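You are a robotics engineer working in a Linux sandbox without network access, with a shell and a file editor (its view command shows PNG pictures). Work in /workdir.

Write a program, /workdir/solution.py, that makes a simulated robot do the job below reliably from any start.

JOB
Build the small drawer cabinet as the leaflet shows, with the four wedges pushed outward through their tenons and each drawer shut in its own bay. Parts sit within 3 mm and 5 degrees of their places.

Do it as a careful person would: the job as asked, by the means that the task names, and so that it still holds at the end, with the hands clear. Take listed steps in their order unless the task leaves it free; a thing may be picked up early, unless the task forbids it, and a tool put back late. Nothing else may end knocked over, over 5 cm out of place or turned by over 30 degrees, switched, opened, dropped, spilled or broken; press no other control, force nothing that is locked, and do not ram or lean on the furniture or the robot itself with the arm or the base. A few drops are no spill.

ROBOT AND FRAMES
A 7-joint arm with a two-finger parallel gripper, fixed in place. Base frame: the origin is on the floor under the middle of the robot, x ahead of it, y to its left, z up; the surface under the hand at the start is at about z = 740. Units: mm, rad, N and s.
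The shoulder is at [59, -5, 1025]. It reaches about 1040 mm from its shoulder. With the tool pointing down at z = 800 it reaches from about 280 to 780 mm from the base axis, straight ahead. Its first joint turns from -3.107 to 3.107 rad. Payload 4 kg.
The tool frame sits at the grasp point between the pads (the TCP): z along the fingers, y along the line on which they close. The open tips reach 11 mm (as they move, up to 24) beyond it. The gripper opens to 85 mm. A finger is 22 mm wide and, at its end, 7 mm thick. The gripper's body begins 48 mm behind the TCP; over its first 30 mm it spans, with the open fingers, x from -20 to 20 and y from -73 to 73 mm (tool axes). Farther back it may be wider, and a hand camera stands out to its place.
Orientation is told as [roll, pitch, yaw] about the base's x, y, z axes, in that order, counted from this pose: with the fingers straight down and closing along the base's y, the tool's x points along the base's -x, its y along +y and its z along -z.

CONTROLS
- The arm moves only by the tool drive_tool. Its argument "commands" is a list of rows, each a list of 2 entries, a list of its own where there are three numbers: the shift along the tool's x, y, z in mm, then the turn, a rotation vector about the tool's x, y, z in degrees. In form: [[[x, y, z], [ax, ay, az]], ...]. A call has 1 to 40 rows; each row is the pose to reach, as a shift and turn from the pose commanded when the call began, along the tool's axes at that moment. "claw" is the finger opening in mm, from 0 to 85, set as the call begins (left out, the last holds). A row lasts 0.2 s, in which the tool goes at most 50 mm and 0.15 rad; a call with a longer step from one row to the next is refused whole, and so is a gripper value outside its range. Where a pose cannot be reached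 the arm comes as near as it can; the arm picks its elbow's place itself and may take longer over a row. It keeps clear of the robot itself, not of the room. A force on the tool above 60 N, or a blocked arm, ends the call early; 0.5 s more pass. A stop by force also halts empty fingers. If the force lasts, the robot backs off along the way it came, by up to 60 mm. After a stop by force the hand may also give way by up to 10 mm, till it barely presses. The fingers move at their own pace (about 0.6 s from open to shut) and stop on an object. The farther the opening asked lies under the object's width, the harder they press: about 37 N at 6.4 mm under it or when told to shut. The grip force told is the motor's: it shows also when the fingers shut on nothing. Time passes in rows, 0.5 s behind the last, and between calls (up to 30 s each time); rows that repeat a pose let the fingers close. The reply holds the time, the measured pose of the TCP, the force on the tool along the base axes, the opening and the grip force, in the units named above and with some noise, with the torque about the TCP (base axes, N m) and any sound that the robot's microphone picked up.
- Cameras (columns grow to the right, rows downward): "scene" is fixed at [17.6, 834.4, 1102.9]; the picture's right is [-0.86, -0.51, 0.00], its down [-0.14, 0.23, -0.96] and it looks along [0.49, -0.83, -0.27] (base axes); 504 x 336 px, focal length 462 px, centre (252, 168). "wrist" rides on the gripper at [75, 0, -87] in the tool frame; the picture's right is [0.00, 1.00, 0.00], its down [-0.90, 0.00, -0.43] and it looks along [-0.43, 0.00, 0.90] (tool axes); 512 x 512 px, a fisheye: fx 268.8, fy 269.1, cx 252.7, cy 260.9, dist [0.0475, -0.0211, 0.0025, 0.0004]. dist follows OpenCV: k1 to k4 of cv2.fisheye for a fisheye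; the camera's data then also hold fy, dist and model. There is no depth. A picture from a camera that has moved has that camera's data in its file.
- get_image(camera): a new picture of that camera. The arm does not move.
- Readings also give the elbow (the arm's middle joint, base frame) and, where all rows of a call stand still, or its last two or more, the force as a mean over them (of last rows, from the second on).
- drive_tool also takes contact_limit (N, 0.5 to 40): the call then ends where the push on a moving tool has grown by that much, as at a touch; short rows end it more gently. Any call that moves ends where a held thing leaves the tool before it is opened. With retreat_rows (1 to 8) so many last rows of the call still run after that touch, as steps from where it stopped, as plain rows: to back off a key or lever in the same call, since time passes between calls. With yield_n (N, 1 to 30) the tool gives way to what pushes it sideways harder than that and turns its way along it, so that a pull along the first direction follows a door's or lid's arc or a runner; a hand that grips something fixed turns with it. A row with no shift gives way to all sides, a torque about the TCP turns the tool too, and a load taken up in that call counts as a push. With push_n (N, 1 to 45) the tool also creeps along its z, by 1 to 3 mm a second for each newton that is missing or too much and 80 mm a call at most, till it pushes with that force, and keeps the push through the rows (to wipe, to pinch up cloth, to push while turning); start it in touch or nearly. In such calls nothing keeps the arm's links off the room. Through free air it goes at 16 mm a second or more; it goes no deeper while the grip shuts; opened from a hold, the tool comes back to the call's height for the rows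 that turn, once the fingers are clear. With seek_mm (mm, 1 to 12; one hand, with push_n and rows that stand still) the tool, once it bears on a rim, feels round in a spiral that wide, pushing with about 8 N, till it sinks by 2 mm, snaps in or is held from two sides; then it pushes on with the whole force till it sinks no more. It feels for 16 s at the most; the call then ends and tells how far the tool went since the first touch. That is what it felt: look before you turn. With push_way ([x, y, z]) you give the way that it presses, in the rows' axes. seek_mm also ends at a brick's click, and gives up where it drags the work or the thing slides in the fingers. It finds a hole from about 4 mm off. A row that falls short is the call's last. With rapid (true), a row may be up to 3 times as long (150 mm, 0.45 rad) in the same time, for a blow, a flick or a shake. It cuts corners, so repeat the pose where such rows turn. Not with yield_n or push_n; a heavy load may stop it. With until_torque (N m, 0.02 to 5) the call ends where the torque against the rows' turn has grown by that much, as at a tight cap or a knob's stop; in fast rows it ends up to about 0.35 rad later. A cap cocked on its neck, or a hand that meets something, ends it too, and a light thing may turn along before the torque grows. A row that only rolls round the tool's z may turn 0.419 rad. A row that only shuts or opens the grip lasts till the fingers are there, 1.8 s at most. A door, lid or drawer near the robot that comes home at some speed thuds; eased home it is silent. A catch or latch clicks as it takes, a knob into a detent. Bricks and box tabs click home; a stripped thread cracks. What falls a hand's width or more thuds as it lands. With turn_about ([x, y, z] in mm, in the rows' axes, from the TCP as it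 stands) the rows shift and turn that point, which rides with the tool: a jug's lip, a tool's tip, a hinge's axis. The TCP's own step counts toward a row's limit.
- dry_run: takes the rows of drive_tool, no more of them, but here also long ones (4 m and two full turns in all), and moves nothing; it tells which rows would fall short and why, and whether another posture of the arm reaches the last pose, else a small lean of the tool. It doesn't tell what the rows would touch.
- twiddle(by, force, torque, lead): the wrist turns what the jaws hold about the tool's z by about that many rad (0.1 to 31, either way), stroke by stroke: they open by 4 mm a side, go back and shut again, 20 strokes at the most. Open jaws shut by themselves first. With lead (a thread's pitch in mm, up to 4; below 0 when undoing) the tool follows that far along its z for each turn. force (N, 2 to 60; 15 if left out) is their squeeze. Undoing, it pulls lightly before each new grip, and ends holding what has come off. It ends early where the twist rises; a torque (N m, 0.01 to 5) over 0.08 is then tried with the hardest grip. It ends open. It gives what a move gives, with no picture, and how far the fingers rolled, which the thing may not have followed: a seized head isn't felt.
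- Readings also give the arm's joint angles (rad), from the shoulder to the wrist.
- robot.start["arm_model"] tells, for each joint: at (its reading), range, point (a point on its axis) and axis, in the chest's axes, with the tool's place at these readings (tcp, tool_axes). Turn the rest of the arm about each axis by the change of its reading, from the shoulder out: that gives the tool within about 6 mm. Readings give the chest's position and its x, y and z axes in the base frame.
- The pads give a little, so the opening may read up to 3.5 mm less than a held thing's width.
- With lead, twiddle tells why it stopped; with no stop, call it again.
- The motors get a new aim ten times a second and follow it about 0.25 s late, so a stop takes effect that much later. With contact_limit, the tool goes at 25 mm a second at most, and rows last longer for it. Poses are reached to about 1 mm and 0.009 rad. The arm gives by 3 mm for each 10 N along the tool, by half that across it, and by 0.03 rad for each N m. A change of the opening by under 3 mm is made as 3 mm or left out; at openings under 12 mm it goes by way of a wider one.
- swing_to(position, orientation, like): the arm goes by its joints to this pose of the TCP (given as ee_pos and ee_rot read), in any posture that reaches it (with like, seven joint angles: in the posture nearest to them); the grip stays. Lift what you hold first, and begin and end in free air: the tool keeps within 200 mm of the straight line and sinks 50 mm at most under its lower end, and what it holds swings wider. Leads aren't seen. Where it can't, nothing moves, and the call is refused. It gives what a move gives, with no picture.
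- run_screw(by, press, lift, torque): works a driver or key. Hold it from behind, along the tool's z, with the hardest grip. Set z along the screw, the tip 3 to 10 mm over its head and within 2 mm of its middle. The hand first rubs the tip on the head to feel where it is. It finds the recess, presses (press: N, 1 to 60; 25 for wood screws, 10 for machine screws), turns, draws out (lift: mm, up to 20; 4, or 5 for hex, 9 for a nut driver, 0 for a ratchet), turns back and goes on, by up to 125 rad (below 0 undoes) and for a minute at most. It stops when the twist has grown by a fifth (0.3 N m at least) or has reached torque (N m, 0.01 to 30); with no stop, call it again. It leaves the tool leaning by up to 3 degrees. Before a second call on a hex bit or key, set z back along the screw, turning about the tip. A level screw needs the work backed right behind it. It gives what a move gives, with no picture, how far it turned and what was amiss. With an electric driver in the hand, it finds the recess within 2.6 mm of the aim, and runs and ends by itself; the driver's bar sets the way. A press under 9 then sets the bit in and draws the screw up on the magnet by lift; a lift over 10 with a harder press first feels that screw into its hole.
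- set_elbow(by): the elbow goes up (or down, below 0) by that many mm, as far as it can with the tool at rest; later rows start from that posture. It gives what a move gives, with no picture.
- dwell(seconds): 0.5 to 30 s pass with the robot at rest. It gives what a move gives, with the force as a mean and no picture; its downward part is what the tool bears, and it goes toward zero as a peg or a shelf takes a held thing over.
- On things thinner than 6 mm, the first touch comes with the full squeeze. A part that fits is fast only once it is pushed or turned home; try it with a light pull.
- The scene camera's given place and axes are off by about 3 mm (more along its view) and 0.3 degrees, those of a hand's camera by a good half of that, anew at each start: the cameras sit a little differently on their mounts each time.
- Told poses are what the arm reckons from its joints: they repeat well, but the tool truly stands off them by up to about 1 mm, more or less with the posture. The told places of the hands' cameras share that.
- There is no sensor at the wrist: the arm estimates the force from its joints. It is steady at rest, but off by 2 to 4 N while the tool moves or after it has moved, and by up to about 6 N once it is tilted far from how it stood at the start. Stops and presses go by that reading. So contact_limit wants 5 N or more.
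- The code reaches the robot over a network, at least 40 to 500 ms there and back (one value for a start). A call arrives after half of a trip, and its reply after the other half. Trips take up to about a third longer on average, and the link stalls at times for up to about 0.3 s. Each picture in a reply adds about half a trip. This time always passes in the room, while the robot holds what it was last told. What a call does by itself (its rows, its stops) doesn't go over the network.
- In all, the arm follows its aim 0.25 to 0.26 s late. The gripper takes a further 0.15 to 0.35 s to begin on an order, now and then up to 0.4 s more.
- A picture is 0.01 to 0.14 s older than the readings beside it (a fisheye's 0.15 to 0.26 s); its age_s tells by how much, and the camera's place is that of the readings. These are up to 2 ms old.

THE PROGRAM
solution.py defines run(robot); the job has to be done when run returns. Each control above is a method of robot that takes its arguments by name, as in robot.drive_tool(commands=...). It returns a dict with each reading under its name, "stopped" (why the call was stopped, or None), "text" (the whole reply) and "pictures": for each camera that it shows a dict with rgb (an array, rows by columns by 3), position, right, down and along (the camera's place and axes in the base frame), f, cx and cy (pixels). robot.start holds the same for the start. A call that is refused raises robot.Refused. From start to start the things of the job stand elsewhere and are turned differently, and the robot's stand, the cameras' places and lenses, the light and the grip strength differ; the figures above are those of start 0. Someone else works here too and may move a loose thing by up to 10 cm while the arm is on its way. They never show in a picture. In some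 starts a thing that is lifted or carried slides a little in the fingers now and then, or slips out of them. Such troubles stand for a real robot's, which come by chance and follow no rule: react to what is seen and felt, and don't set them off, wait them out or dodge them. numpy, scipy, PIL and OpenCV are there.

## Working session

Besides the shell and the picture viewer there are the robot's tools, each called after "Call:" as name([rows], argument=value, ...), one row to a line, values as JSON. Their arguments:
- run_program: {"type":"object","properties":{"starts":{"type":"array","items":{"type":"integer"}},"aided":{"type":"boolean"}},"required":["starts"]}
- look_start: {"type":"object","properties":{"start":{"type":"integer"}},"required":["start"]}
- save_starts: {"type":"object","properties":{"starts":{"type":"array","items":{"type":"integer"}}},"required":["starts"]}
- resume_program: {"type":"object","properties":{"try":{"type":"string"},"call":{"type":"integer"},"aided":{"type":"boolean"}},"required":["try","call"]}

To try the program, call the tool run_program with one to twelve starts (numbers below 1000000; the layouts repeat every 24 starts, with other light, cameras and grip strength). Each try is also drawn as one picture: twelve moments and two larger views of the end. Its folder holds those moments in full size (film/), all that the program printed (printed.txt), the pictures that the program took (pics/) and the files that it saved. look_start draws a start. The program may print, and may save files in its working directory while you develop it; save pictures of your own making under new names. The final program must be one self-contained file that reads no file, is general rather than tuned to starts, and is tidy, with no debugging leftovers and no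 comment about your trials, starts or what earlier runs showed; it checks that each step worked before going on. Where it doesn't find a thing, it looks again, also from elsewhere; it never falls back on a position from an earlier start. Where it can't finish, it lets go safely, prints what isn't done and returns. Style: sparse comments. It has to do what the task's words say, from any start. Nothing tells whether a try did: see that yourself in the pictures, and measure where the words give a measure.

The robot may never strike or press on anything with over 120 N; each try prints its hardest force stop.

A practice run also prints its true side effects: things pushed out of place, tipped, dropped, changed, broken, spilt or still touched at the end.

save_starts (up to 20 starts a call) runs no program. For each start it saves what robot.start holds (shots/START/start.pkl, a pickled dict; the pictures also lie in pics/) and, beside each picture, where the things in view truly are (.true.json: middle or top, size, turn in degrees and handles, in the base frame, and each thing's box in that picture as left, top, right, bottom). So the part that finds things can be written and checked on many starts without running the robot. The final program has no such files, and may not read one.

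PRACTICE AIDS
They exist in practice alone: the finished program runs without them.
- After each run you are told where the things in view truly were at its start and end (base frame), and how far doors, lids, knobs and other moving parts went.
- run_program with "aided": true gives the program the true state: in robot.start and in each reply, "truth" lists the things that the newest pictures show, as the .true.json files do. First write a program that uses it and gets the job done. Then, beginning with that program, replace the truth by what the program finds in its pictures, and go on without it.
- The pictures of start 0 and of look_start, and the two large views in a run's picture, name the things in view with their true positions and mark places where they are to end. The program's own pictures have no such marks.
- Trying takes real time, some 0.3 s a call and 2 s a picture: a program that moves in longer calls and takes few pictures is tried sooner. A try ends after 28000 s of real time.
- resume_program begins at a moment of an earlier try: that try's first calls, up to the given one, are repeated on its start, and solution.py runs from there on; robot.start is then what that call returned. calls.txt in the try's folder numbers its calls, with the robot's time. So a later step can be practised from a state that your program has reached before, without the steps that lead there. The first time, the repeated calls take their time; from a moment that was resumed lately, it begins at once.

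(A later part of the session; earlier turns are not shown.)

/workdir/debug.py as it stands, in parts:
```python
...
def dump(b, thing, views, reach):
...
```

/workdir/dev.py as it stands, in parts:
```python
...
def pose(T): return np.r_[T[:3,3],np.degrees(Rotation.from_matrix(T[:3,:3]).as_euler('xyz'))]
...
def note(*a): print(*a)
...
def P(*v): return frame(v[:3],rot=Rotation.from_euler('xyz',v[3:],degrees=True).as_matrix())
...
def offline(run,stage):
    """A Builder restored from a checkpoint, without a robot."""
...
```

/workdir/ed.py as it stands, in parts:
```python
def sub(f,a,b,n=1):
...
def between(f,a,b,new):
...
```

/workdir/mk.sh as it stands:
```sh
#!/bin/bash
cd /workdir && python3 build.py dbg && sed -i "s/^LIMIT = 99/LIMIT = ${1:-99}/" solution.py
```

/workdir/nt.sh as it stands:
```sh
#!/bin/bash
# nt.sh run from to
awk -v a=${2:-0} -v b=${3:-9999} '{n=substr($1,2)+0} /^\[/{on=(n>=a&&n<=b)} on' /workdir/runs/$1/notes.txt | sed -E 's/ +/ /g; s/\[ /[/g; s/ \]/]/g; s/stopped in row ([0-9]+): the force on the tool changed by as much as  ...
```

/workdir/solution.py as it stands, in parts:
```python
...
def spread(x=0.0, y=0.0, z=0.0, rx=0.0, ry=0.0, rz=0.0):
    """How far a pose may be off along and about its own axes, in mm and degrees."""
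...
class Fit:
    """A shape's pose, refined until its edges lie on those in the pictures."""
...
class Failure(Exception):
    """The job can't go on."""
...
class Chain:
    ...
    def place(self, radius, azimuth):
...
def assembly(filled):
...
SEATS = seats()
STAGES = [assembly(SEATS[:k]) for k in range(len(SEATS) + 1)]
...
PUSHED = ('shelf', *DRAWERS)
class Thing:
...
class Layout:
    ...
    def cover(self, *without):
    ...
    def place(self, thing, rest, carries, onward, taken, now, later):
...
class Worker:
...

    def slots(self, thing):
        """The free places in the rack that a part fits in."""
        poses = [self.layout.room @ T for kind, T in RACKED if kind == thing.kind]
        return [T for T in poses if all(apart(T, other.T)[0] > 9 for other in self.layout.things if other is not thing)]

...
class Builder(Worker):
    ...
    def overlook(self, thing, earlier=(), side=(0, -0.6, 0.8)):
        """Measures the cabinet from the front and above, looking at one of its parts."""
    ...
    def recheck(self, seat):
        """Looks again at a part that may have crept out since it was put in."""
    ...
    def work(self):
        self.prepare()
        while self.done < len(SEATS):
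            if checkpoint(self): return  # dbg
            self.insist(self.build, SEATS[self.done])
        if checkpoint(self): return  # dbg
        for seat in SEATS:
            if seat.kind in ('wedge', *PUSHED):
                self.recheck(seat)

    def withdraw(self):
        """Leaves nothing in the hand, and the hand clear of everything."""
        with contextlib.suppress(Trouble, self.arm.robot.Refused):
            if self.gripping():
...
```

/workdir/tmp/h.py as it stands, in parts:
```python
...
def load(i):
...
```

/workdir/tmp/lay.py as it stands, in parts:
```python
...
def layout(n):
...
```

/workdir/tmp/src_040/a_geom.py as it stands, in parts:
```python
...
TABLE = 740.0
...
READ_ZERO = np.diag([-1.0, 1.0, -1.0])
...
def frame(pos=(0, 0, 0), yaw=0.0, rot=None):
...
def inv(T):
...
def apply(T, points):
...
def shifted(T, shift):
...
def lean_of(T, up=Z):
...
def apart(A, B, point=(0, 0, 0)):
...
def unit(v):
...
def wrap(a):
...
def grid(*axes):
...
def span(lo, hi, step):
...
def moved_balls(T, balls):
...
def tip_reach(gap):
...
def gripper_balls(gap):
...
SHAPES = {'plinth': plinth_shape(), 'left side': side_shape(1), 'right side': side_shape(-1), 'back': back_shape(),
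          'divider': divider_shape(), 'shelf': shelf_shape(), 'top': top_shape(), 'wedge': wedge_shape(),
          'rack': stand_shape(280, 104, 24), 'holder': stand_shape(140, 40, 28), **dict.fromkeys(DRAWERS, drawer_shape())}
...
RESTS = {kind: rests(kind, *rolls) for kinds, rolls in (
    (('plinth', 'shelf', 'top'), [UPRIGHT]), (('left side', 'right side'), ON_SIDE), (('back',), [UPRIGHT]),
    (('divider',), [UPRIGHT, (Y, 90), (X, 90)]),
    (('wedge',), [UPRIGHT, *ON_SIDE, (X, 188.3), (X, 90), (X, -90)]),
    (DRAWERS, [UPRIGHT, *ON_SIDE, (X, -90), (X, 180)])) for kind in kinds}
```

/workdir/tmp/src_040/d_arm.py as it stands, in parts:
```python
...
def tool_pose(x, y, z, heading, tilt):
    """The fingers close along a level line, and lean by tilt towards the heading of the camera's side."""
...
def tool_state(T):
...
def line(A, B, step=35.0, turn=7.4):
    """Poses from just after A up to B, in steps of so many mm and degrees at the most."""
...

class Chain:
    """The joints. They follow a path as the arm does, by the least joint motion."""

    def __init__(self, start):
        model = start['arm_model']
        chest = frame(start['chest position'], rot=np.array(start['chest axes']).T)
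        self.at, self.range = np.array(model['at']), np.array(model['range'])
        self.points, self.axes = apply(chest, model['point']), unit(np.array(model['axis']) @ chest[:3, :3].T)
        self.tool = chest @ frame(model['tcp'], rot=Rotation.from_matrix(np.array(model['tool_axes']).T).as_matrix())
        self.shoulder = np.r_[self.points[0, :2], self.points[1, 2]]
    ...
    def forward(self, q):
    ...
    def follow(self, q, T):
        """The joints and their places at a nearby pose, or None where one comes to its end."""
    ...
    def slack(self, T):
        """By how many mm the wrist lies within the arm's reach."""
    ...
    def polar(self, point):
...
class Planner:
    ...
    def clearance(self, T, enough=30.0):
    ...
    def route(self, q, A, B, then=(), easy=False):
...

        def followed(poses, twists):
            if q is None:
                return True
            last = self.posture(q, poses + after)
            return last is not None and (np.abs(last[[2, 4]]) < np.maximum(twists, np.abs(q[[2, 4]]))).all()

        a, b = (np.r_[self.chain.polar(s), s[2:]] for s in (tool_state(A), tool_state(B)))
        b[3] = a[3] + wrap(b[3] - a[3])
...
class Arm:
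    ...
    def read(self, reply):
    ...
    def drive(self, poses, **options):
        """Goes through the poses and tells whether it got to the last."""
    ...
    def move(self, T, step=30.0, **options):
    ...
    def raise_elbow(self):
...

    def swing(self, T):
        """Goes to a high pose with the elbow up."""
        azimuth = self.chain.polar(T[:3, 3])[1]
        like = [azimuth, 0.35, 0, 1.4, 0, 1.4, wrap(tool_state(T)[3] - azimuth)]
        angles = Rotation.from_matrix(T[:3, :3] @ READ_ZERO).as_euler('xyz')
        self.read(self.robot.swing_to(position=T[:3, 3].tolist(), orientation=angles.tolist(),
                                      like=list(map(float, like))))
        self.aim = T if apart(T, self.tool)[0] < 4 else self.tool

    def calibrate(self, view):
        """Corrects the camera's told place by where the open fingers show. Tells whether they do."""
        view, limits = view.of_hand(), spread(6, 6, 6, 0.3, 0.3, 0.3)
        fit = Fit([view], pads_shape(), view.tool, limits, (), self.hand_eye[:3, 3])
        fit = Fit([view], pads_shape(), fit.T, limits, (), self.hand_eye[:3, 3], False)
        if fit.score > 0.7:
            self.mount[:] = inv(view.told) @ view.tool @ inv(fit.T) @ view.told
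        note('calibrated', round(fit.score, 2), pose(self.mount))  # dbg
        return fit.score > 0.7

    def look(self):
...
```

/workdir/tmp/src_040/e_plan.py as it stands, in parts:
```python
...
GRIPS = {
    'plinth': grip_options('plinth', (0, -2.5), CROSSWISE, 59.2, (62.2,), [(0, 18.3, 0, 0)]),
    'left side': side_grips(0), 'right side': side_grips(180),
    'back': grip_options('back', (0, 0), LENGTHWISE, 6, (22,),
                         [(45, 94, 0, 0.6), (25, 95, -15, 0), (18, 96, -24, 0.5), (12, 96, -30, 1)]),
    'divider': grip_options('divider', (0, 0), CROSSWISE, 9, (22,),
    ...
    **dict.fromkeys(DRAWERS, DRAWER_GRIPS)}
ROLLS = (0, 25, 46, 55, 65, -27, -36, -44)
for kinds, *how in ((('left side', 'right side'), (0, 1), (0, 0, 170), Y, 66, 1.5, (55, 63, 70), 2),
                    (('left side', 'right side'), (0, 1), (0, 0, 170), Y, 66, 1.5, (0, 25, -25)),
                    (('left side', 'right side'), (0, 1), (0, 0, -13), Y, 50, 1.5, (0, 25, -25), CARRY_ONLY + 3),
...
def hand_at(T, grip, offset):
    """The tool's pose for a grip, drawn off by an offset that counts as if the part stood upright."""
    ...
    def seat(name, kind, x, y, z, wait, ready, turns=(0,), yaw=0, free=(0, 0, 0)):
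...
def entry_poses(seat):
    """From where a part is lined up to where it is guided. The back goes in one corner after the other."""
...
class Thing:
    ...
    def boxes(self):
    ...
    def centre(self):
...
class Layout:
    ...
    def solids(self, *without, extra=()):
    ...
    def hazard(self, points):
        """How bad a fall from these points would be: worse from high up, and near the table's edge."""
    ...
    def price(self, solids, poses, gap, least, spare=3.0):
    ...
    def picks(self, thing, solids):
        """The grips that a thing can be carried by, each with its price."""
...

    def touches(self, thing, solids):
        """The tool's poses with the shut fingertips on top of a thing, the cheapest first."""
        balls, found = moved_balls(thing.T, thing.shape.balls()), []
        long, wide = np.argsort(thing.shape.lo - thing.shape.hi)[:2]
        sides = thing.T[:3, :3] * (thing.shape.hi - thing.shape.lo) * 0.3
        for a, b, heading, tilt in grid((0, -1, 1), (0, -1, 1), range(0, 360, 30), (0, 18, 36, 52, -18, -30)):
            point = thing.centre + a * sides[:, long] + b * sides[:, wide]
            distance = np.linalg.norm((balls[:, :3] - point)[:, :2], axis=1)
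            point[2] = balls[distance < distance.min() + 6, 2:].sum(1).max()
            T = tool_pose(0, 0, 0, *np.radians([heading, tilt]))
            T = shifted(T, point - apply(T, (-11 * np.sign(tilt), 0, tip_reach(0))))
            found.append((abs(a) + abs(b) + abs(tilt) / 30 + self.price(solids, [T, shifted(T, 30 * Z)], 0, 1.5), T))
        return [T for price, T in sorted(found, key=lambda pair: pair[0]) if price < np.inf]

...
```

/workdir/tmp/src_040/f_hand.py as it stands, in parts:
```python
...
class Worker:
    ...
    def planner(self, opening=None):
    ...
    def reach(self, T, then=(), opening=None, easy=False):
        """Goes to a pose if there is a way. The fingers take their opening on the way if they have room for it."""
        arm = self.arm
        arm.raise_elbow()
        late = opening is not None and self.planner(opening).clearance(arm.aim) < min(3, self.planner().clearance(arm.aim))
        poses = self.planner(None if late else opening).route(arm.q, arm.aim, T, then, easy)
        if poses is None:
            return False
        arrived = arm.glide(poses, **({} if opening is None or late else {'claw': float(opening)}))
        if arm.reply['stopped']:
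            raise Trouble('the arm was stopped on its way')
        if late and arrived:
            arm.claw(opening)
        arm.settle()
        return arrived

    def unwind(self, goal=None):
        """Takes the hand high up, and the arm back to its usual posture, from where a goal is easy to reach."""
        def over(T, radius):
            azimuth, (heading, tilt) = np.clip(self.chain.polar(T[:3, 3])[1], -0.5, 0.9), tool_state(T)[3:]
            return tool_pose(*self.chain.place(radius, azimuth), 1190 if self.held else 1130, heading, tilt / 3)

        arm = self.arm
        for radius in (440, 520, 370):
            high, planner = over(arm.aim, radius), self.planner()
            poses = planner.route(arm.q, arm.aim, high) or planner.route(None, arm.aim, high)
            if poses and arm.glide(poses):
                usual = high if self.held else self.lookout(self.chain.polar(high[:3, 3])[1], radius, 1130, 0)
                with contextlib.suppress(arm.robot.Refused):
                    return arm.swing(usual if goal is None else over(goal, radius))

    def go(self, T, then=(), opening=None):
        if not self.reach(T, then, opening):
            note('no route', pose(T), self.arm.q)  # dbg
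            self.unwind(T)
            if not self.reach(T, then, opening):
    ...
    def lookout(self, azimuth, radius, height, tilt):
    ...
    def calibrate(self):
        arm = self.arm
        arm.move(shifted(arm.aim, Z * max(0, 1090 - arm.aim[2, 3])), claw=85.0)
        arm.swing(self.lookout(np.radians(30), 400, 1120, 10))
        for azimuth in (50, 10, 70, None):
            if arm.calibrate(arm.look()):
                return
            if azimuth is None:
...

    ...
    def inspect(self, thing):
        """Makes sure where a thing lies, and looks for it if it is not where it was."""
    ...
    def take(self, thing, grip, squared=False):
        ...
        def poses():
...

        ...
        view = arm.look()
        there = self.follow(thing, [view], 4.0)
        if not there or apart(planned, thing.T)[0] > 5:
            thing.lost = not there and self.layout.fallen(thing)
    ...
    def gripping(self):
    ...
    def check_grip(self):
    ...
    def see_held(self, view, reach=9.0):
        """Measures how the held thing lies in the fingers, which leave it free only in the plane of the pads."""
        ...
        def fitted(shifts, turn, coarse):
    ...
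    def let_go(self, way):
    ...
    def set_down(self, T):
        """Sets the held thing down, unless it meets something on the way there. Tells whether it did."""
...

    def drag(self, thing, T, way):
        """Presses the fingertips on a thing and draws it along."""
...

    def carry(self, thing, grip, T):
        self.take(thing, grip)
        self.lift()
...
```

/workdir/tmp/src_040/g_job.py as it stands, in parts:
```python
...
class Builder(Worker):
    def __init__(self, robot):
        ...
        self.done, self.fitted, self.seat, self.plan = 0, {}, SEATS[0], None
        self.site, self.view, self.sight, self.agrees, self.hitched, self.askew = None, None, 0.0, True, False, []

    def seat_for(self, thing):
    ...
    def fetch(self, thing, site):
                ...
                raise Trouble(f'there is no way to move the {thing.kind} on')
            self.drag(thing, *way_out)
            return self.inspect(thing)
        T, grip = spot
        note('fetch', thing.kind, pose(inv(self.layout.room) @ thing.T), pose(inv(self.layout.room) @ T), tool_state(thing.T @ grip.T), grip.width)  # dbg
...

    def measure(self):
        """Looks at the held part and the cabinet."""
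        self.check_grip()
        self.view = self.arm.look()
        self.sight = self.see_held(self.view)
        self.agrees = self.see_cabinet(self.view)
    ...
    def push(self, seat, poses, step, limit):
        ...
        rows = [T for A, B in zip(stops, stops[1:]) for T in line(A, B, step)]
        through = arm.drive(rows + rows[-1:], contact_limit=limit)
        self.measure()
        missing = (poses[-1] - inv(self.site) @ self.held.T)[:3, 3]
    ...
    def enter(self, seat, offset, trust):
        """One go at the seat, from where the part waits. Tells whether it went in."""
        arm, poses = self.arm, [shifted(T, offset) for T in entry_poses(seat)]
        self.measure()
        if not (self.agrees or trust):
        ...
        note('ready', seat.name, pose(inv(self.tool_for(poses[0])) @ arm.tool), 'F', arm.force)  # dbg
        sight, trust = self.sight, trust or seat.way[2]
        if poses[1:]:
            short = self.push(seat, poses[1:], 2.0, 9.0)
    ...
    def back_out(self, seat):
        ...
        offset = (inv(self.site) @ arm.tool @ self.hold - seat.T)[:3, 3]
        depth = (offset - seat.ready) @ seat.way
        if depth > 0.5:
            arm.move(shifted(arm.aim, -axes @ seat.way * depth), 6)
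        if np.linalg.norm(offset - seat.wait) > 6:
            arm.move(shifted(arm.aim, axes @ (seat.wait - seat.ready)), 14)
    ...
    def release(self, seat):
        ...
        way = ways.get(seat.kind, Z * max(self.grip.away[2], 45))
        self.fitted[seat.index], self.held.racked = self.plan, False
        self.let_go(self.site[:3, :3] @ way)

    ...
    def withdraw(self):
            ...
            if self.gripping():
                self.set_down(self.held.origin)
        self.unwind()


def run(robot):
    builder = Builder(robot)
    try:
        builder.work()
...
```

```bash
cd /workdir && W=200 ./nt.sh 040_start43 392 440 | grep -v 'room\|follow' | head -50; ./r - <<'E'
import pickle, numpy as np
np.set_printoptions(precision=2,suppress=True,linewidth=170)
L=pickle.load(open('runs/040_start43/log.pkl','rb'))
for i in range(394,412):
    n,kw,d=L[i]
    print(i+1,n,len(kw.get('commands',[])),np.array(d.get('ee_pos',[])).round(),np.array(d.get('ee_rot',[])),np.array(d.get('joint angles',[])),d.get('refused','')[:200])
E
```

```text
[392 920] inspect wedge 0.78 0.33 
[392 920] fetch wedge [260.86 -158.41 0 0 0 -72.47] [285 -170 0 0 0 90.] [445.81 273.42 768.54 -0.48 0.58] 10
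[396 937] gripped wedge gap 10.0 off [0.13 0.21 0.36 0.15 0.12 -0.06] F [2.3 1.5 0.6]
[398 941] elbow 33 7 [1.46 0.81 0.71 1.97 0.19 0.4 -1.58] [1.23 0.73 0.37 1.96 0.71 0.51 -2.05] [0.15 0.39 -0.33 0.04 -0.28 -0.06]
[400 950] held wedge 0.71 0.71 44 [-0.07 -0.05 0 0 0.01 0.02] [-0.07 -0.16 -0 -0 0.01 0.02] nominal 
[405 961] elbow 89 3 [0.69 1.15 1.06 1.43 1.96 -1.74 -0.24] [0.3 0.92 0.23 1.41 2.48 -1.3 -0.57] [0.26 -0.4 -0.19 0.1 0.29 -0.22]
[407 964] inspect wedge 0.74 0.31 
[407 964] == wedge [488.99 225.23 766.5 2.37 0.] 24 0
[411 982] gripped wedge gap 10.0 off [-0.19 0.12 0.2 -0.11 -0.17 -0.08] F [1.1 1.8 0.9]
[412 984] no route [602.59 266.58 987.5 180 0.17 -35.3] [0.79 0.74 0.47 1.72 2.7 -0.79 -0.89]
[414 1002] REFUSED it found no way there; nothing moved
[416 1004] REFUSED it found no way there; nothing moved
[418 1009] REFUSED it found no way there; nothing moved
[418 1009] TROUBLE the arm finds no way ['build', 'put_in', 'go']
[418 1009] no route [616.13 152.27 811.3 -180 0.17 -165.05] [1 0.16 0.65 1.25 3.05 -1.77 -1.15]
[420 1022] REFUSED it found no way there; nothing moved
[422 1027] REFUSED it found no way there; nothing moved
[424 1031] REFUSED it found no way there; nothing moved
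[424 1031] TROUBLE the arm finds no way ['recover', 'put_back', 'set_down', 'go']
[424 1031] no route [604.63 97.09 811.3 180 0.17 104.95] [1.01 0.16 0.67 1.25 3.04 -1.77 -1.15]
[426 1046] REFUSED it found no way there; nothing moved
[428 1050] REFUSED it found no way there; nothing moved
[430 1055] REFUSED it found no way there; nothing moved
[430 1055] TROUBLE the arm finds no way ['recover', 'put_back', 'set_down', 'go']
[430 1055] no route [611.89 101.27 811.3 180 0.17 134.95] [0.99 0.16 0.64 1.25 3.05 -1.77 -1.16]
[432 1069] REFUSED it found no way there; nothing moved
[434 1073] REFUSED it found no way there; nothing moved
[436 1077] REFUSED it found no way there; nothing moved
[436 1077] TROUBLE the arm finds no way ['recover', 'put_back', 'set_down', 'go']
[436 1077] no route [616.09 108.53 811.3 -180 0.17 164.95] [1.01 0.16 0.66 1.25 3.04 -1.77 -1.15]
[438 1090] REFUSED it found no way there; nothing moved
[440 1095] REFUSED it found no way there; nothing moved
395 drive_tool 10 [445. 273. 768.] [-0.    0.58  2.67] [ 1.44  0.9   0.69  1.98  0.17  0.32 -1.61] 
396 drive_tool 1 [445. 273. 768.] [-0.    0.58  2.67] [ 1.44  0.9   0.69  1.98  0.17  0.32 -1.61] 
397 drive_tool 8 [444. 273. 805.] [-0.    0.58  2.67] [ 1.46  0.81  0.71  1.97  0.19  0.4  -1.58] 
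398 set_elbow 0 [444. 273. 805.] [0.   0.57 2.67] [ 1.23  0.73  0.37  1.96  0.71  0.51 -2.05] 
399 drive_tool 26 [494. 219. 813.] [ 0.    0.58 -0.79] [ 0.7   1.15  1.08  1.44  1.95 -1.75 -0.25] 
400 get_image 0 [] [] [] 
401 drive_tool 5 [494. 219. 793.] [ 0.    0.58 -0.78] [ 0.69  1.18  1.06  1.44  1.94 -1.73 -0.23] 
402 drive_tool 8 [494. 219. 769.] [ 0.    0.58 -0.78] [ 0.68  1.21  1.03  1.44  1.92 -1.7  -0.22] 
403 drive_tool 1 [494. 219. 768.] [ 0.    0.58 -0.78] [ 0.68  1.21  1.03  1.44  1.92 -1.69 -0.22] 
404 drive_tool 7 [494. 219. 808.] [ 0.    0.58 -0.78] [ 0.69  1.15  1.06  1.43  1.96 -1.74 -0.24] 
405 set_elbow 0 [494. 219. 808.] [ 0.    0.58 -0.78] [ 0.3   0.92  0.23  1.41  2.48 -1.3  -0.57] 
406 drive_tool 10 [476. 126. 795.] [ 0.    0.7  -1.58] [-0.01  0.79  0.24  1.96  2.   -0.99 -0.44] 
407 get_image 0 [] [] [] 
408 drive_tool 12 [489. 226. 807.] [-0.    0.01 -0.77] [ 0.78  0.73  0.48  1.7   2.7  -0.82 -0.87] 
409 get_image 0 [] [] [] 
410 drive_tool 10 [488. 226. 766.] [ 0.   -0.   -0.78] [ 0.76  0.8   0.43  1.73  2.67 -0.71 -0.86] 
411 drive_tool 1 [488. 226. 766.] [ 0.   -0.   -0.78] [ 0.76  0.8   0.43  1.73  2.67 -0.71 -0.86] 
412 drive_tool 8 [488. 226. 802.] [ 0.   -0.   -0.78] [ 0.79  0.74  0.47  1.72  2.7  -0.79 -0.89] 
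```

```bash
cd /workdir && cat > flip.py <<'E'
from dev import *
import sys
def tool_of(d): return frame(d['ee_pos'], rot=Rotation.from_euler('xyz', d['ee_rot']).as_matrix() @ READ_ZERO)
rows=[]
for run in sorted(glob.glob('runs/03[0-8]_*')+glob.glob('runs/040_*')):
    if not os.path.exists(run+'/log.pkl'): continue
    L=pickle.load(open(run+'/log.pkl','rb'))
    if 'arm_model' not in L[0][2]: continue
    ch=Chain(L[0][2]); last=L[0][2]
    for i,(n,kw,d) in enumerate(L[1:],1):
        if 'joint angles' not in d: continue
        if n=='drive_tool' and len(kw['commands'])>6 and not d['stopped'] and 'contact_limit' not in kw:
            q=np.array(last['joint angles']); A=ch.forward(q)[0]; qs=[q]
            for s,r in kw['commands']:
                f=ch.follow(qs[-1],A@frame(s,rot=Rotation.from_rotvec(r,degrees=True).as_matrix()))
                if f is None: break
                qs.append(f[0])
            qs=np.array(qs); ok=len(qs)==len(kw['commands'])+1
            rows.append((os.path.basename(run),i+1,ok,np.abs(qs[:,5]).min(),np.abs(qs[-1]-d['joint angles']).max(),(np.abs(np.diff(qs[:,4]))*(np.abs(qs[1:,5])<0.3)).sum(),qs[-1],np.array(d['joint angles'])))
        last=d
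pickle.dump(rows,open('tmp/flip.pkl','wb'))
print(len(rows))
for lo,hi in ((0,.05),(.05,.1),(.1,.15),(.15,.2),(.2,.3),(.3,.5),(.5,3)):
    r=[x for x in rows if lo<=x[3]<hi and x[2]]
    print(lo,hi,len(r),np.percentile([x[4] for x in r],[50,90,99,100]).round(2), sum(x[4]>1.5 for x in r))
for x in rows:
    if x[7][5]<0 and abs(x[7][4])>1.57 and (x[4]>1 or not x[2]): print(x[0],x[1],x[2],round(x[3],2),round(x[5],2),x[6],x[7])
E
./r flip.py | head -40
```

```text
6996
0 0.05 186 [0.04 0.2  0.47 0.86] 0
0.05 0.1 92 [0.02 0.11 0.42 0.85] 0
0.1 0.15 102 [0.02 0.14 0.34 0.46] 0
0.15 0.2 103 [0.03 0.15 0.79 0.82] 0
0.2 0.3 232 [0.03 0.24 0.54 0.65] 0
0.3 0.5 688 [0.02 0.34 0.8  1.15] 0
0.5 3 5543 [0.01 0.04 0.36 1.09] 0
032_start2 438 False 1.57 0.0 [ 1.68  1.17  0.46  0.77  2.99 -1.57 -2.4 ] [ 1.62  0.57  1.4   0.98  2.68 -1.97 -1.47]
032_start2 442 False 2.05 0.0 [ 1.19  0.65  0.89  0.58  2.64 -2.05 -1.68] [ 1.67  0.19  0.99  1.26  3.   -1.77 -1.73]
032_start2 456 False 0.86 0.0 [ 1.43  0.66  0.23  1.58  2.97 -0.92 -2.36] [ 1.31  0.33  0.63  1.24  2.95 -1.63 -1.94]
036_start14 585 False 0.21 0.01 [-0.09  0.49 -0.23  2.25 -1.78  0.21  2.36] [-0.16  0.75 -0.72  1.69 -2.54 -0.94  1.9 ]
038_start44 405 False 2.05 0.0 [-0.03  0.75 -1.4   0.66 -2.24 -2.05  3.06] [-0.54  0.56 -1.71  1.23 -2.54 -1.91  2.85]
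038_start44 411 False 2.05 0.0 [-0.04  0.71 -1.28  0.7  -2.36 -2.05  3.07] [-0.54  0.48 -1.56  1.23 -2.64 -1.87  2.94]
038_start44 486 False 0.87 0.0 [ 1.78  0.72  0.87  1.9   2.42 -0.87 -3.06] [ 1.68  0.59  1.52  1.25  2.53 -1.8  -2.86]
040_start120 542 False 1.76 0.0 [-0.02  0.26 -0.7   1.15 -2.95 -1.76 -0.69] [-0.08  0.19 -0.7   1.23 -3.01 -1.75 -0.66]
040_start120 544 False 1.75 0.0 [-0.08  0.19 -0.7   1.23 -3.01 -1.75 -0.66] [-0.02  0.91 -0.91  1.79 -2.45 -0.52  0.43]
040_start120 563 False 0.28 0.0 [-0.2   0.8  -0.92  1.87 -2.94 -0.38  0.9 ] [-0.12  0.52 -1.44  1.13 -2.68 -1.71  0.43]
040_start120 577 False 0.82 0.0 [ 0.06  1.02 -0.77  1.46 -3.03 -0.82  1.49] [-0.07  0.51 -1.22  1.25 -2.83 -1.59  1.03]
040_start213 409 False 0.17 0.26 [ 1.23  0.77  0.64  1.92 -1.79  0.17  1.28] [ 0.33  0.89 -0.89  0.97 -2.37 -1.2   2.75]
040_start43 417 False 1.82 0.0 [ 0.89  0.33  0.66  1.05  2.94 -1.82 -1.08] [ 1.    0.16  0.65  1.25  3.05 -1.77 -1.15]
040_start43 419 False 1.77 0.0 [ 1.    0.16  0.65  1.25  3.05 -1.77 -1.15] [ 0.87  0.36  0.66  1.01  2.92 -1.84 -1.08]
040_start43 421 False 1.84 0.0 [ 0.7   0.59  0.64  0.62  2.77 -2.   -1.09] [ 0.69  0.61  0.64  0.6   2.76 -2.01 -1.09]
040_start43 423 False 1.83 0.0 [ 0.9   0.33  0.68  1.05  2.93 -1.83 -1.08] [ 1.01  0.16  0.67  1.25  3.04 -1.77 -1.15]
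040_start43 425 False 1.77 0.0 [ 1.01  0.16  0.67  1.25  3.04 -1.77 -1.15] [ 0.88  0.36  0.68  1.01  2.91 -1.84 -1.07]
040_start43 427 False 1.84 0.0 [ 0.73  0.57  0.66  0.67  2.78 -1.98 -1.08] [ 0.7   0.61  0.66  0.6   2.75 -2.01 -1.09]
040_start43 429 False 1.83 0.0 [ 0.91  0.33  0.7   1.05  2.92 -1.83 -1.07] [ 0.99  0.16  0.64  1.25  3.05 -1.77 -1.16]
040_start43 431 False 1.77 0.0 [ 0.99  0.16  0.64  1.25  3.05 -1.77 -1.16] [ 0.86  0.36  0.65  1.01  2.92 -1.84 -1.08]
040_start43 433 False 1.84 0.0 [ 0.7   0.59  0.63  0.62  2.78 -2.   -1.09] [ 0.69  0.6   0.63  0.6   2.77 -2.01 -1.1 ]
040_start43 435 False 1.83 0.0 [ 0.89  0.33  0.67  1.05  2.93 -1.83 -1.08] [ 1.01  0.16  0.66  1.25  3.04 -1.77 -1.15]
040_start43 437 False 1.77 0.0 [ 1.01  0.16  0.66  1.25  3.04 -1.77 -1.15] [ 0.88  0.36  0.67  1.01  2.92 -1.84 -1.08]
040_start43 439 False 1.84 0.0 [ 0.71  0.59  0.64  0.62  2.76 -2.   -1.09] [ 0.7   0.61  0.65  0.6   2.75 -2.01 -1.09]
040_start43 441 False 1.83 0.0 [ 0.9   0.33  0.69  1.05  2.93 -1.83 -1.07] [ 1.02  0.16  0.68  1.25  3.04 -1.77 -1.15]
040_start43 443 False 1.77 0.0 [ 1.02  0.16  0.68  1.25  3.04 -1.77 -1.15] [ 0.89  0.36  0.69  1.01  2.91 -1.84 -1.07]
040_start43 445 False 1.84 0.0 [ 0.71  0.59  0.67  0.63  2.75 -2.   -1.08] [ 0.7   0.61  0.67  0.6   2.74 -2.01 -1.09]
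040_start43 447 False 1.83 0.0 [ 0.92  0.33  0.71  1.05  2.92 -1.83 -1.07] [ 1.04  0.16  0.7   1.25  3.04 -1.77 -1.14]
040_start43 449 False 1.77 0.0 [ 1.04  0.16  0.7   1.25  3.04 -1.77 -1.14] [ 0.9   0.36  0.71  1.01  2.9  -1.84 -1.06]
040_start43 451 False 1.84 0.0 [ 0.74  0.57  0.69  0.68  2.76 -1.98 -1.07] [ 0.71  0.61  0.68  0.6   2.73 -2.02 -1.08]
040_start43 453 False 1.8 0.0 [ 0.99  0.25  0.73  1.16  2.97 -1.8  -1.09] [ 1.05  0.16  0.72  1.25  3.03 -1.77 -1.14]
040_start43 455 False 1.77 0.0 [ 1.05  0.16  0.72  1.25  3.03 -1.77 -1.14] [ 0.47  0.87  0.46  1.38  2.72 -0.99  0.87]
```

```bash
cd /workdir && cat rs.sh ed.py && ./r - <<'E'
from ed import *
# wrist
sub('d', '''        def followed(poses, twists):
            if q is None:
                return True
            last = self.posture(q, poses + after)
            return last is not None and (np.abs(last[[2, 4]]) < np.maximum(twists, np.abs(q[[2, 4]]))).all()
''', '''        def followed(poses, twists):
            if q is None:
                return True
            last = self.posture(q, poses + after)
            return (last is not None and flipped(last) <= flipped(q)
                    and (np.abs(last[[2, 4]]) < np.maximum(twists, np.abs(q[[2, 4]]))).all())
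''')
sub('d', '''class Chain:
''', '''def flipped(q):
    """Whether the forearm is twisted round, with the wrist bent against it."""
    return q[5] < 0 and abs(q[4]) > 1.5


class Chain:
''')
between('d', '    def swing(self, T):', '    def calibrate(', '''    def swing(self, T, like):
        angles = Rotation.from_matrix(T[:3, :3] @ READ_ZERO).as_euler('xyz')
        self.read(self.robot.swing_to(position=T[:3, 3].tolist(), orientation=angles.tolist(),
                                      like=list(map(float, like))))
        self.aim = T if apart(T, self.tool)[0] < 4 else self.tool

    def untwisting(self):
        """The postures in which a twisted forearm turns back, with the wrist nearly straight."""
        q = self.q
        postures = [np.r_[q[:5], 0.25 * np.sign(q[5]), q[6]], np.r_[q[:4], 0, 0.25, np.clip(wrap(q[4] + q[6]), -3, 3)]]
        return [(self.chain.forward(posture)[0], posture) for posture in postures] if abs(q[4]) > 1.5 else []

    def stand_up(self, T):
        """Goes to a high pose with the elbow up."""
        azimuth = self.chain.polar(T[:3, 3])[1]
        self.swing(T, [azimuth, 0.35, 0, 1.4, 0, 1.4, wrap(tool_state(T)[3] - azimuth)])

''')
sub('f', '''                usual = high if self.held else self.lookout(self.chain.polar(high[:3, 3])[1], radius, 1130, 0)
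                with contextlib.suppress(arm.robot.Refused):
                    return arm.swing(usual if goal is None else over(goal, radius))
''', '''                usual = high if self.held else self.lookout(self.chain.polar(high[:3, 3])[1], radius, 1130, 0)
                with contextlib.suppress(arm.robot.Refused):
                    for T, posture in arm.untwisting():
                        note('untwist', pose(T), posture, planner.clearance(T, 200))  # dbg
                        if planner.clearance(T) > 25:
                            arm.swing(T, posture)
                    return arm.stand_up(usual if goal is None else over(goal, radius))
''')
sub('f', "arm.swing(self.lookout(np.radians(30), 400, 1120, 10))", "arm.stand_up(self.lookout(np.radians(30), 400, 1120, 10))")
sub('f', '''        arm.raise_elbow()
        late =''', '''        arm.raise_elbow()
        if flipped(arm.q):
            self.unwind(T)
        late =''')
# re-grip in the seat
sub('f', "there = self.follow(thing, [view], 4.0)\n", "there = self.follow(thing, [view], 1.5 if squared else 4.0)\n")
# wedge
sub('g', '''    def measure(self):
        """Looks at the held part and the cabinet."""
        self.check_grip()
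        self.view = self.arm.look()
        self.sight = self.see_held(self.view)''', '''    def measure(self, reach=9.0):
        """Looks at the held part and the cabinet."""
        self.check_grip()
        self.view = self.arm.look()
        self.sight = self.see_held(self.view, reach)''')
sub('g', '''contact_limit=limit)
        self.measure()''', '''contact_limit=limit)
        self.measure(1.5 if seat.kind == 'wedge' else 9.0)''')
sub('g', '''        sight, trust = self.sight, trust or seat.way[2]
''', '''        sight, trust, self.lined_up = self.sight, trust or seat.way[2], arm.aim
''')
sub('g', '''        depth = (offset - seat.ready) @ seat.way
        if depth > 0.5:''', '''        depth = (offset - seat.ready) @ seat.way
        if self.lined_up is not None:
            depth, self.lined_up = max(depth, (arm.aim - self.lined_up)[:3, 3] @ axes @ seat.way), None
        if depth > 0.5:''')
sub('g', '''        arm, poses = self.arm, [shifted(T, offset) for T in entry_poses(seat)]
''', '''        arm, poses, self.lined_up = self.arm, [shifted(T, offset) for T in entry_poses(seat)], None
''')
sub('g', '''        self.fitted[seat.index], self.held.racked = self.plan, False
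''', '''        self.fitted[seat.index], self.held.racked, self.lined_up = self.plan, False, None
''')
sub('g', '''        self.site, self.view, self.sight, self.agrees, self.hitched, self.askew = None, None, 0.0, True, False, []
''', '''        self.site = self.view = self.lined_up = None
        self.sight, self.agrees, self.hitched, self.askew = 0.0, True, False, []
''')
sub('g', '''                self.set_down(self.held.origin)
        self.unwind()
''', '''                self.set_down(self.held.origin)
        if self.gripping():
            arm = self.arm
            arm.drive(line(arm.aim, shifted(arm.aim, Z * (TABLE - arm.aim[2, 3])), 5), contact_limit=8.0)
            self.let_go(60 * Z)
        self.unwind()
''')
E
grep -n CHECKPOINT runs/040_start43/notes.txt | tail -3
```

```text
#!/bin/bash
# rs.sh run stage [limit]: build a solution that resumes from a saved state
cd /workdir && ./mk.sh ${3:-99} && python3 - <<P
import base64
open('solution.py','a').write("import base64\nSTATE = pickle.loads(base64.b64decode(%r))\n" % base64.b64encode(open('runs/$1/state_%02d.pkl' % $2,'rb').read()))
P
grep "CHECKPOINT $2 " runs/$1/notes.txt
def sub(f,a,b,n=1):
    f='/workdir/src/'+[x for x in __import__('os').listdir('/workdir/src') if x.startswith(f)][0]
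    s=open(f).read(); assert s.count(a)>=1,(f,a); assert n==0 or s.count(a)==1,('ambiguous',f,a); open(f,'w').write(s.replace(a,b))
def between(f,a,b,new):
    f='/workdir/src/'+[x for x in __import__('os').listdir('/workdir/src') if x.startswith(f)][0]
    s=open(f).read(); assert s.count(a)==1,(f,a,s.count(a)); i=s.index(a); j=s.index(b,i+1) if b else len(s); open(f,'w').write(s[:i]+new+s[j:])
331:[309 719] CHECKPOINT 10 calls 308
353:[335 772] CHECKPOINT 11 calls 334
387:[377 876] CHECKPOINT 12 calls 376
```

```bash
cd /workdir && ./r - <<'E'
from dev import *
b=offline('040_start213',6); L=b.layout
t=[t for t in L.things if t.kind=='divider']
t=min(t,key=lambda t:np.linalg.norm(t.centre[:2]-(564,419))); t.racked=False
t.T=P(588,393,740,0,37,-57)
S=L.solids(t)
print(pose(inv(L.cabinet.T)@t.T), lean_of(t.T))
for g in GRIPS['divider']:
    l=lean_of(t.T,g.up)
    if l<100:
        poses=[hand_at(t.T,g,o) for o in (25*Z,*np.linspace(g.away,0*Z,4))]
        cl=S.clearance(np.vstack([moved_balls(T,gripper_balls(g.opening)) for T in poses]),30)
        if cl>-6: print(round(l),g.width,g.cost,tool_state(t.T@g.T).round(2),'clear',round(cl,1),'slack',round(min(L.chain.slack(T) for T in poses)))
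E
```

```text
[-143.25   70.58    0.      0.     37.    -12.22] 37.0
37 9 1.0 [623.55 384.13 775.56  -2.57   0.68] clear -4.0 slack -138
53 72 11.0 [590.2  389.61 771.68   2.15  -0.49] clear -1.4 slack 43
53 72 11.84 [590.97 388.43 773.46   2.15  -0.12] clear -3.4 slack 60
53 72 10.0 [590.53 389.11 767.18  -0.99   0.93] clear -3.7 slack 8
53 72 11.08 [590.24 389.56 771.94  -0.99   0.45] clear -1.1 slack 45
90 9 12.2 [611.41 380.93 770.36   0.58  -0.72] clear -1.4 slack -135
90 9 12.6 [609.58 378.71 771.5    0.58  -0.53] clear -0.6 slack -90
```

```bash
cd /workdir && ./r - <<'E'
from ed import *
sub('g', '''        for seat in SEATS:
            if seat.kind in ('wedge', *PUSHED):
                self.recheck(seat)
''', '''        for seat in SEATS:
            if seat.kind in ('wedge', *PUSHED):
                self.recheck(seat)
        for seat in SEATS:
            if seat.kind == 'divider' and seat.T[2, 3] > 24 and not self.stands(seat):
                raise Failure(f'the {seat.name} does not stand in its place')
''')
sub('g', '''    def slots(self, thing):
        """The free places in the rack that a part fits in, and places''', '''    def stands(self, seat):
        """Looks into the finished cabinet whether a divider is in its place."""
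        cabinet = self.layout.cabinet
        cabinet.shape = assembly(other for other in SEATS if other is not seat)
        for x in (0.45, -0.45):
            divider = Thing(seat.kind, cabinet.T @ seat.T)
            view = self.overlook(divider, side=(x, -0.8, 0.4))
            fit = Fit([view], divider.shape, cabinet.T @ seat.T, spread(1, 1, 1, 0.7, 0.7, 0.7), self.layout.cover())
            note('stands', seat.name, fit.score, fit.count, pose(inv(cabinet.T @ seat.T) @ fit.T))  # dbg
            if fit.score > 0.3 or fit.count < 20:
                break
        cabinet.shape = STAGES[-1]
        return fit.score > 0.3 or fit.count < 20

    def slots(self, thing):
        """The free places in the rack that a part fits in, and places''')
E
./rs.sh 040_start43 12 && echo "AFTER = \"lose('wedge', (445,273), (494,219))\"" >> solution.py; sed -n 403,407p runs/040_start43/calls.txt | cut -c1-120
```

```text
2812 lines
[377 876] CHECKPOINT 12 calls 376
403 958.5 s drive_tool
404 961.2 s set_elbow
405 964.1 s drive_tool
406 964.4 s get_image
407 977.0 s drive_tool
```

Call:
resume_program(try="040_start43", call=404)

```text
start 43: the program ran to its end; ended at 1455 s after 217 calls; force stops 0; side effects: none; picture: runs/041_start43/film.png
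truly, at the start (base frame, mm): cabinet plinth middle [568.0, 342.0, 752.0], turned -31.0 degrees; left cabinet side middle [313.0, 641.0, 850.0], turned -45.0 degrees; right cabinet side middle [348.0, 605.0, 850.0], turned -45.0 degrees; white back panel middle [655.0, 401.0, 822.0], turned -45.0 degrees; brown divider middle [385.0, 569.0, 775.0], turned -45.0 degrees; brown divider middle [416.0, 537.0, 775.0], turned -45.0 degrees; brown divider middle [447.0, 506.0, 775.0], turned -45.0 degrees; brown divider middle [478.0, 475.0, 775.0], turned -45.0 degrees; lipped shelf middle [711.0, 18.0, 751.0], turned -47.0 degrees; lipped shelf middle [782.0, 116.0, 751.0], turned -48.0 degrees; crested top board middle [896.0, 172.0, 769.0], turned -44.0 degrees; dark wedge middle [400.0, 321.0, 748.0], turned 91.0 degrees; dark wedge middle [467.0, 262.0, 748.0], turned -27.0 degrees; dark wedge middle [512.0, 216.0, 748.0], turned 4.0 degrees; dark wedge middle [548.0, 162.0, 748.0], turned -65.0 degrees; blue drawer middle [728.0, 606.0, 760.0], turned 111.0 degrees
truly, at the end (base frame, mm): cabinet plinth middle [573.0, 311.0, 752.0], turned -35.0 degrees; left cabinet side middle [487.0, 372.0, 850.0], turned -35.0 degrees; right cabinet side middle [659.0, 251.0, 850.0], turned -35.0 degrees; brown divider middle [571.0, 310.0, 836.0], turned -35.0 degrees; lipped shelf middle [570.0, 307.0, 872.0], turned -35.0 degrees; lipped shelf middle [570.0, 307.0, 817.0], turned -35.0 degrees; crested top board middle [573.0, 311.0, 945.0], turned -35.0 degrees; dark wedge middle [478.0, 354.0, 936.0], turned 145.0 degrees; dark wedge middle [645.0, 236.0, 936.0], turned -35.0 degrees; dark wedge middle [501.0, 386.0, 936.0], turned 145.0 degrees; dark wedge middle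 [667.0, 269.0, 936.0], turned -35.0 degrees; blue drawer middle [510.0, 341.0, 784.0], turned -35.0 degrees; red drawer middle [566.0, 301.0, 784.0], turned -35.0 degrees; yellow drawer middle [622.0, 262.0, 784.0], turned -35.0 degrees
```

```bash
cd /workdir && grep -E 'untwist|REFUSED|stands|TROUBLE|no route|MISS|FAIL' runs/041_start43/notes.txt | sed -E 's/ +/ /g' | cut -c1-200
```

```text
[2 968] untwist [ 786.85 240.01 1374.54 101.71 21.05 109.68] [ 0.6 0.37 0.41 1.18 2.84 -0.25 -1.03] 200
[3 973] untwist [ 792.02 217.92 1374.49 101.79 21.34 105.37] [0.6 0.37 0.41 1.18 0. 0.25 1.8 ] 200
[46 1088] TROUBLE something has been moved ['build', 'take']
[213 1439] stands lower divider 0.881601620256169 25 [-0.09 -0.12 -0. 0.01 -0. 0.01]
[216 1446] stands upper divider 0.77782983725845 15 [-0.01 -0.03 -0. 0.02 -0.02 0.01]
```

View /workdir/runs/041_start43/film.png

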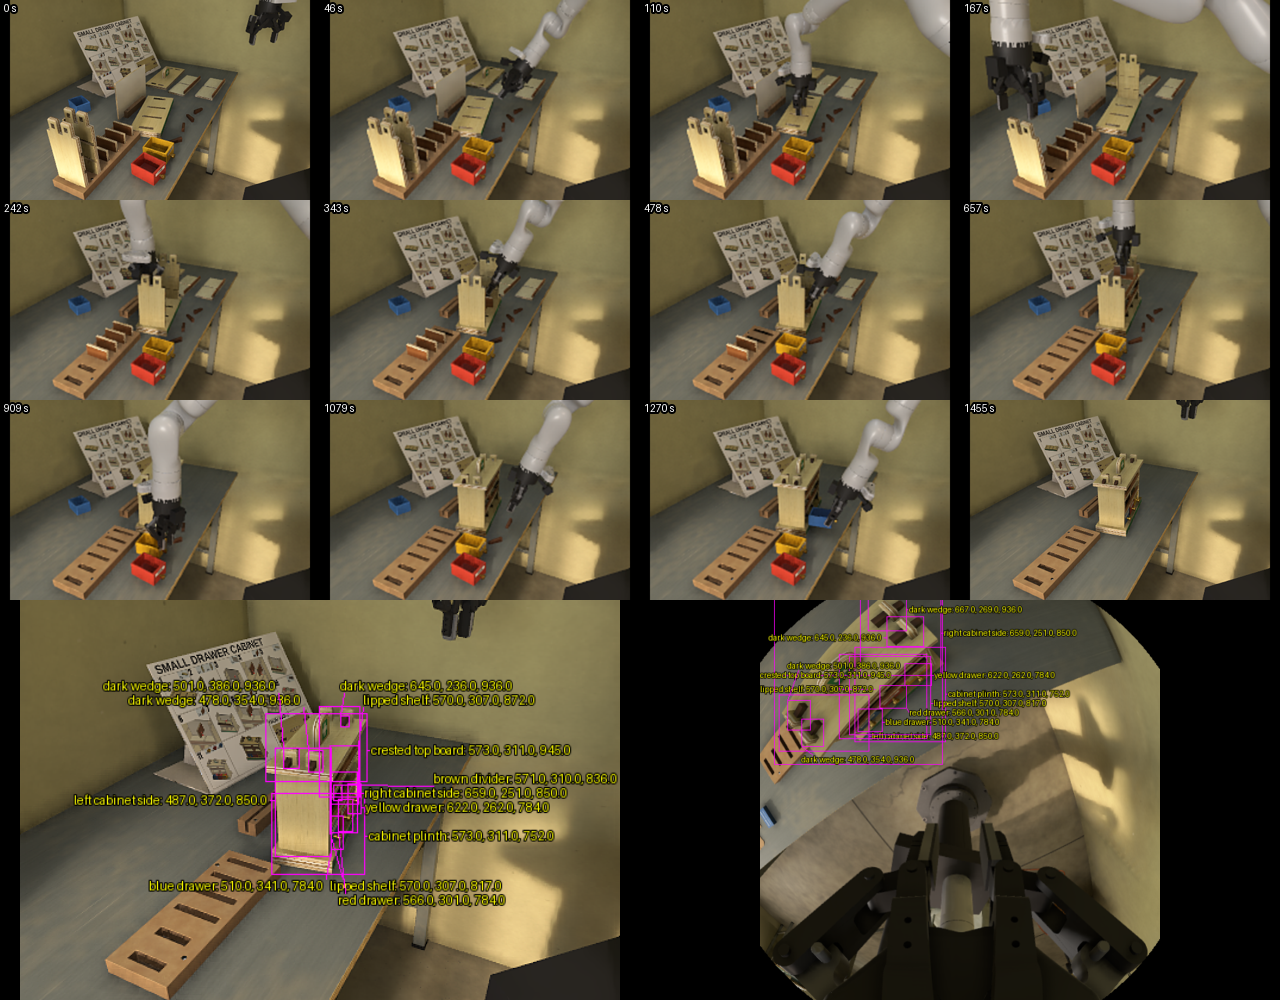

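```bash
cd /workdir && ./r - <<'E'
from ed import *
between('g', '    def stands(self, seat):', '    def slots(self, thing):', '''    def stands(self, seat):
        """Looks into the finished cabinet whether a divider is in its place."""
        cabinet = self.layout.cabinet
        for x in (0.45, -0.45):
            view = self.overlook(Thing(seat.kind, cabinet.T @ seat.T), side=(x, -0.8, 0.4))
            rest = Thing('plinth', cabinet.T, assembly(other for other in SEATS if other is not seat))
            fit = Fit([view], SHAPES[seat.kind], cabinet.T @ seat.T, spread(1, 1, 1, 0.7, 0.7, 0.7), rest.boxes())
            note('stands', seat.name, fit.score, fit.count, pose(inv(cabinet.T @ seat.T) @ fit.T))  # dbg
            if fit.score > 0.35 or not fit.count:
                return True
        return False

''')
between('e', '    def touches(self, thing, solids):', None, '''    def fingertips(self, points, solids):
        """The tool's poses with the shut fingertips at one of the points, the cheapest first."""
        found = []
        for (k, point), (heading, tilt) in itertools.product(enumerate(points), grid(range(0, 360, 30), POKES)):
            T = tool_pose(0, 0, 0, *np.radians([heading, tilt]))
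            T = shifted(T, point - apply(T, (-11 * np.sign(tilt), 0, tip_reach(0))))
            found.append((np.sqrt(k) + abs(tilt) / 30 + self.price(solids, [T, shifted(T, 30 * Z)], 0, 1.5), T))
        return [T for price, T in sorted(found, key=lambda pair: pair[0]) if price < np.inf][:60]

    def on_top(self, thing):
        """The tool's poses to press on a thing, unless it lies too steep for that."""
        balls, points = moved_balls(thing.T, thing.shape.balls()), []
        sides = (thing.T[:3, :3] * (thing.shape.hi - thing.shape.lo)).T[np.argsort(thing.shape.lo - thing.shape.hi)[:2]]
        for point in thing.centre + 0.3 * np.array(sorted(grid(*[(0, -1, 1)] * 2), key=np.linalg.norm)) @ sides:
            distance = np.linalg.norm((balls[:, :3] - point)[:, :2], axis=1)
            points.append(np.r_[point[:2], balls[distance < distance.min() + 6, 2:].sum(1).max()])
        steep = min(lean_of(thing.T, rest[2, :3]) for rest in RESTS[thing.kind]) > 25
        return [] if steep else self.fingertips(points, self.solids(thing))

    def behind(self, thing, ahead):
        """The tool's poses to push a thing ahead from."""
        offsets = moved_balls(thing.T, thing.shape.balls())[:, :3] - thing.centre
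        rear = thing.centre + offsets[np.argmin(offsets @ ahead + np.linalg.norm(np.cross(offsets, ahead), axis=1))]
        rear[2] = max(rear[2] - 4, self.room[2, 3] + 3)
        return self.fingertips([rear - gap * ahead for gap in (18, 28)], self.solids())

    def way_out(self, thing):
        """Where to touch a thing that the fingers don't get round, how to move it to where they do, and if by pressing."""
        solids, balls, options = self.solids(thing), thing.shape.balls(), []
        least = min(0, solids.clearance(moved_balls(thing.T, balls))) - 2
        for way in grid(*[span(-160, 160, 20)] * 2, [0]) @ self.cabinet.T[:3, :3].T:
            steps, end = np.linspace(0 * Z, way, 9)[1:], Thing(thing.kind, shifted(thing.T, way))
            if (way.any() and self.hazard(end.centre) < 2
                    and all(solids.clearance(moved_balls(shifted(thing.T, step), balls)) > least for step in steps)):
                count = len(self.picks(end, solids))
                options += [(np.linalg.norm(way) / 25 - min(count, 5), way)] * (count > 0)
        ways, presses = [way for _, way in sorted(options, key=lambda option: option[0])[:30]], self.on_top(thing)
        for pressing, way in itertools.product((True, False), ways):
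            for T in presses if pressing else self.behind(thing, unit(way)):
                steps = np.linspace(0 * Z, way if pressing else way + 12 * unit(way), 9)[1:]
                if self.price(solids, [shifted(T, step) for step in (*steps, steps[-1] + 30 * Z)], 0, 1.5) < np.inf:
                    return T, steps[-1], pressing
        return None
''')
sub('e', '''ROLLS = (0, 25, 46, 55, 65, -27, -36, -44)
''', '''ROLLS = (0, 25, 46, 55, 65, -27, -36, -44)
POKES = (0, 18, 36, 52, -18, -30)
''')
between('f', '    def drag(self, thing, T, way):', '    def carry(', '''    def drag(self, thing, T, way, pressing):
        """Presses the fingertips on a thing and draws it along, or pushes it ahead of them."""
        arm, before = self.arm, thing.T
        self.go(shifted(T, 30 * Z), [T, shifted(T, way)], 0)
        if pressing:
            arm.move(shifted(T, 5 * Z), 8)
            rows = [arm.aim] * 7 + line(arm.aim, shifted(arm.aim, way), 5)
            arm.drive(rows + rows[-1:], push_n=7.0, push_way=(-arm.aim[2, :3]).tolist())
        elif arm.drive(line(arm.aim, T, 4) + [T], contact_limit=8.0):
            arm.drive(line(T, shifted(T, way), 5), contact_limit=8.0)
        note('dragged', thing.kind, way, pressing, pose(inv(shifted(T, way)) @ arm.tool), arm.force)  # dbg
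        arm.move(shifted(arm.aim, 35 * Z), 12)
        arm.aim, thing.T, thing.lost = arm.tool, shifted(thing.T, way), True
        self.inspect(thing)
        if apart(before, thing.T)[0] < 8:
            self.layout.barred += [T, T]

''')
sub('g', '''            self.drag(thing, *way_out)
            return self.inspect(thing)
''', '''            return self.drag(thing, *way_out)
''')
E
./r - <<'E'
from dev import *
b=offline('040_start213',6); L=b.layout
t=[t for t in L.things if t.kind=='divider']
t=min(t,key=lambda t:np.linalg.norm(t.centre[:2]-(564,419))); t.racked=False
t.T=P(588,393,740,0,37,-57)
t0=time.time(); r=L.way_out(t); print(time.time()-t0)
if r: print(tool_state(inv(L.cabinet.T)@r[0]), r[1]@L.cabinet.T[:3,:3], r[2])
E
```

```text
0.9183275699615479
[-143.5    14.68   44.48    0.26    0.91] [ -0. 152.   0.] False
```

```bash
cd /workdir && ./rs.sh 040_start213 6 7 && echo "AFTER = \"lose('divider', (564,419), (600,385))\"" >> solution.py; sed -n 241,244p runs/040_start213/calls.txt | cut -c1-120
```

```text
2831 lines
[212 490] CHECKPOINT 6 calls 211
241 554.7 s get_image
242 566.8 s drive_tool
243 567.0 s get_image
244 578.0 s drive_tool
```

Call:
resume_program(try="040_start213", call=243)

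```text
start 213: the program ran to its end; ended at 1014 s after 182 calls; force stops 0; side effects: none; picture: runs/042_start213/film.png
truly, at the start (base frame, mm): cabinet plinth middle [638.0, 242.0, 752.0], turned -45.0 degrees; left cabinet side middle [383.0, 570.0, 850.0], turned -45.0 degrees; right cabinet side middle [419.0, 535.0, 850.0], turned -45.0 degrees; white back panel middle [726.0, 330.0, 822.0], turned -45.0 degrees; brown divider middle [455.0, 498.0, 775.0], turned -45.0 degrees; brown divider middle [486.0, 467.0, 775.0], turned -45.0 degrees; brown divider middle [518.0, 436.0, 775.0], turned -45.0 degrees; brown divider middle [549.0, 404.0, 775.0], turned -45.0 degrees; lipped shelf middle [762.0, -39.0, 751.0], turned 127.0 degrees; lipped shelf middle [834.0, 65.0, 751.0], turned -49.0 degrees; crested top board middle [957.0, 110.0, 769.0], turned -45.0 degrees; dark wedge middle [748.0, 470.0, 748.0], turned 179.0 degrees; dark wedge middle [585.0, 170.0, 748.0], turned 153.0 degrees; dark wedge middle [703.0, 293.0, 748.0], turned -48.0 degrees; dark wedge middle [612.0, 88.0, 748.0], turned 167.0 degrees; blue drawer middle [275.0, 505.0, 760.0], turned 87.0 degrees
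truly, at the end (base frame, mm): cabinet plinth middle [640.0, 241.0, 752.0], turned -45.0 degrees; left cabinet side middle [567.0, 317.0, 850.0], turned -45.0 degrees; right cabinet side middle [715.0, 167.0, 850.0], turned -45.0 degrees; white back panel middle [667.0, 269.0, 840.0], turned -45.0 degrees; brown divider middle [455.0, 498.0, 775.0], turned -45.0 degrees; brown divider middle [614.0, 264.0, 781.0], turned -45.0 degrees; brown divider middle [663.0, 215.0, 781.0], turned -45.0 degrees; brown divider middle [640.0, 240.0, 836.0], turned -45.0 degrees; lipped shelf middle [762.0, -39.0, 751.0], turned 127.0 degrees; lipped shelf middle [638.0, 238.0, 817.0], turned -45.0 degrees; crested top board middle [957.0, 110.0, 769.0], turned -45.0 degrees; dark wedge middle [748.0, 470.0, 748.0], turned 179.0 degrees; dark wedge middle [585.0, 170.0, 748.0], turned 153.0 degrees; dark wedge middle [479.0, 343.0, 748.0], turned 164.0 degrees; dark wedge middle [612.0, 88.0, 748.0], turned 167.0 degrees; blue drawer middle [275.0, 505.0, 760.0], turned 87.0 degrees
```

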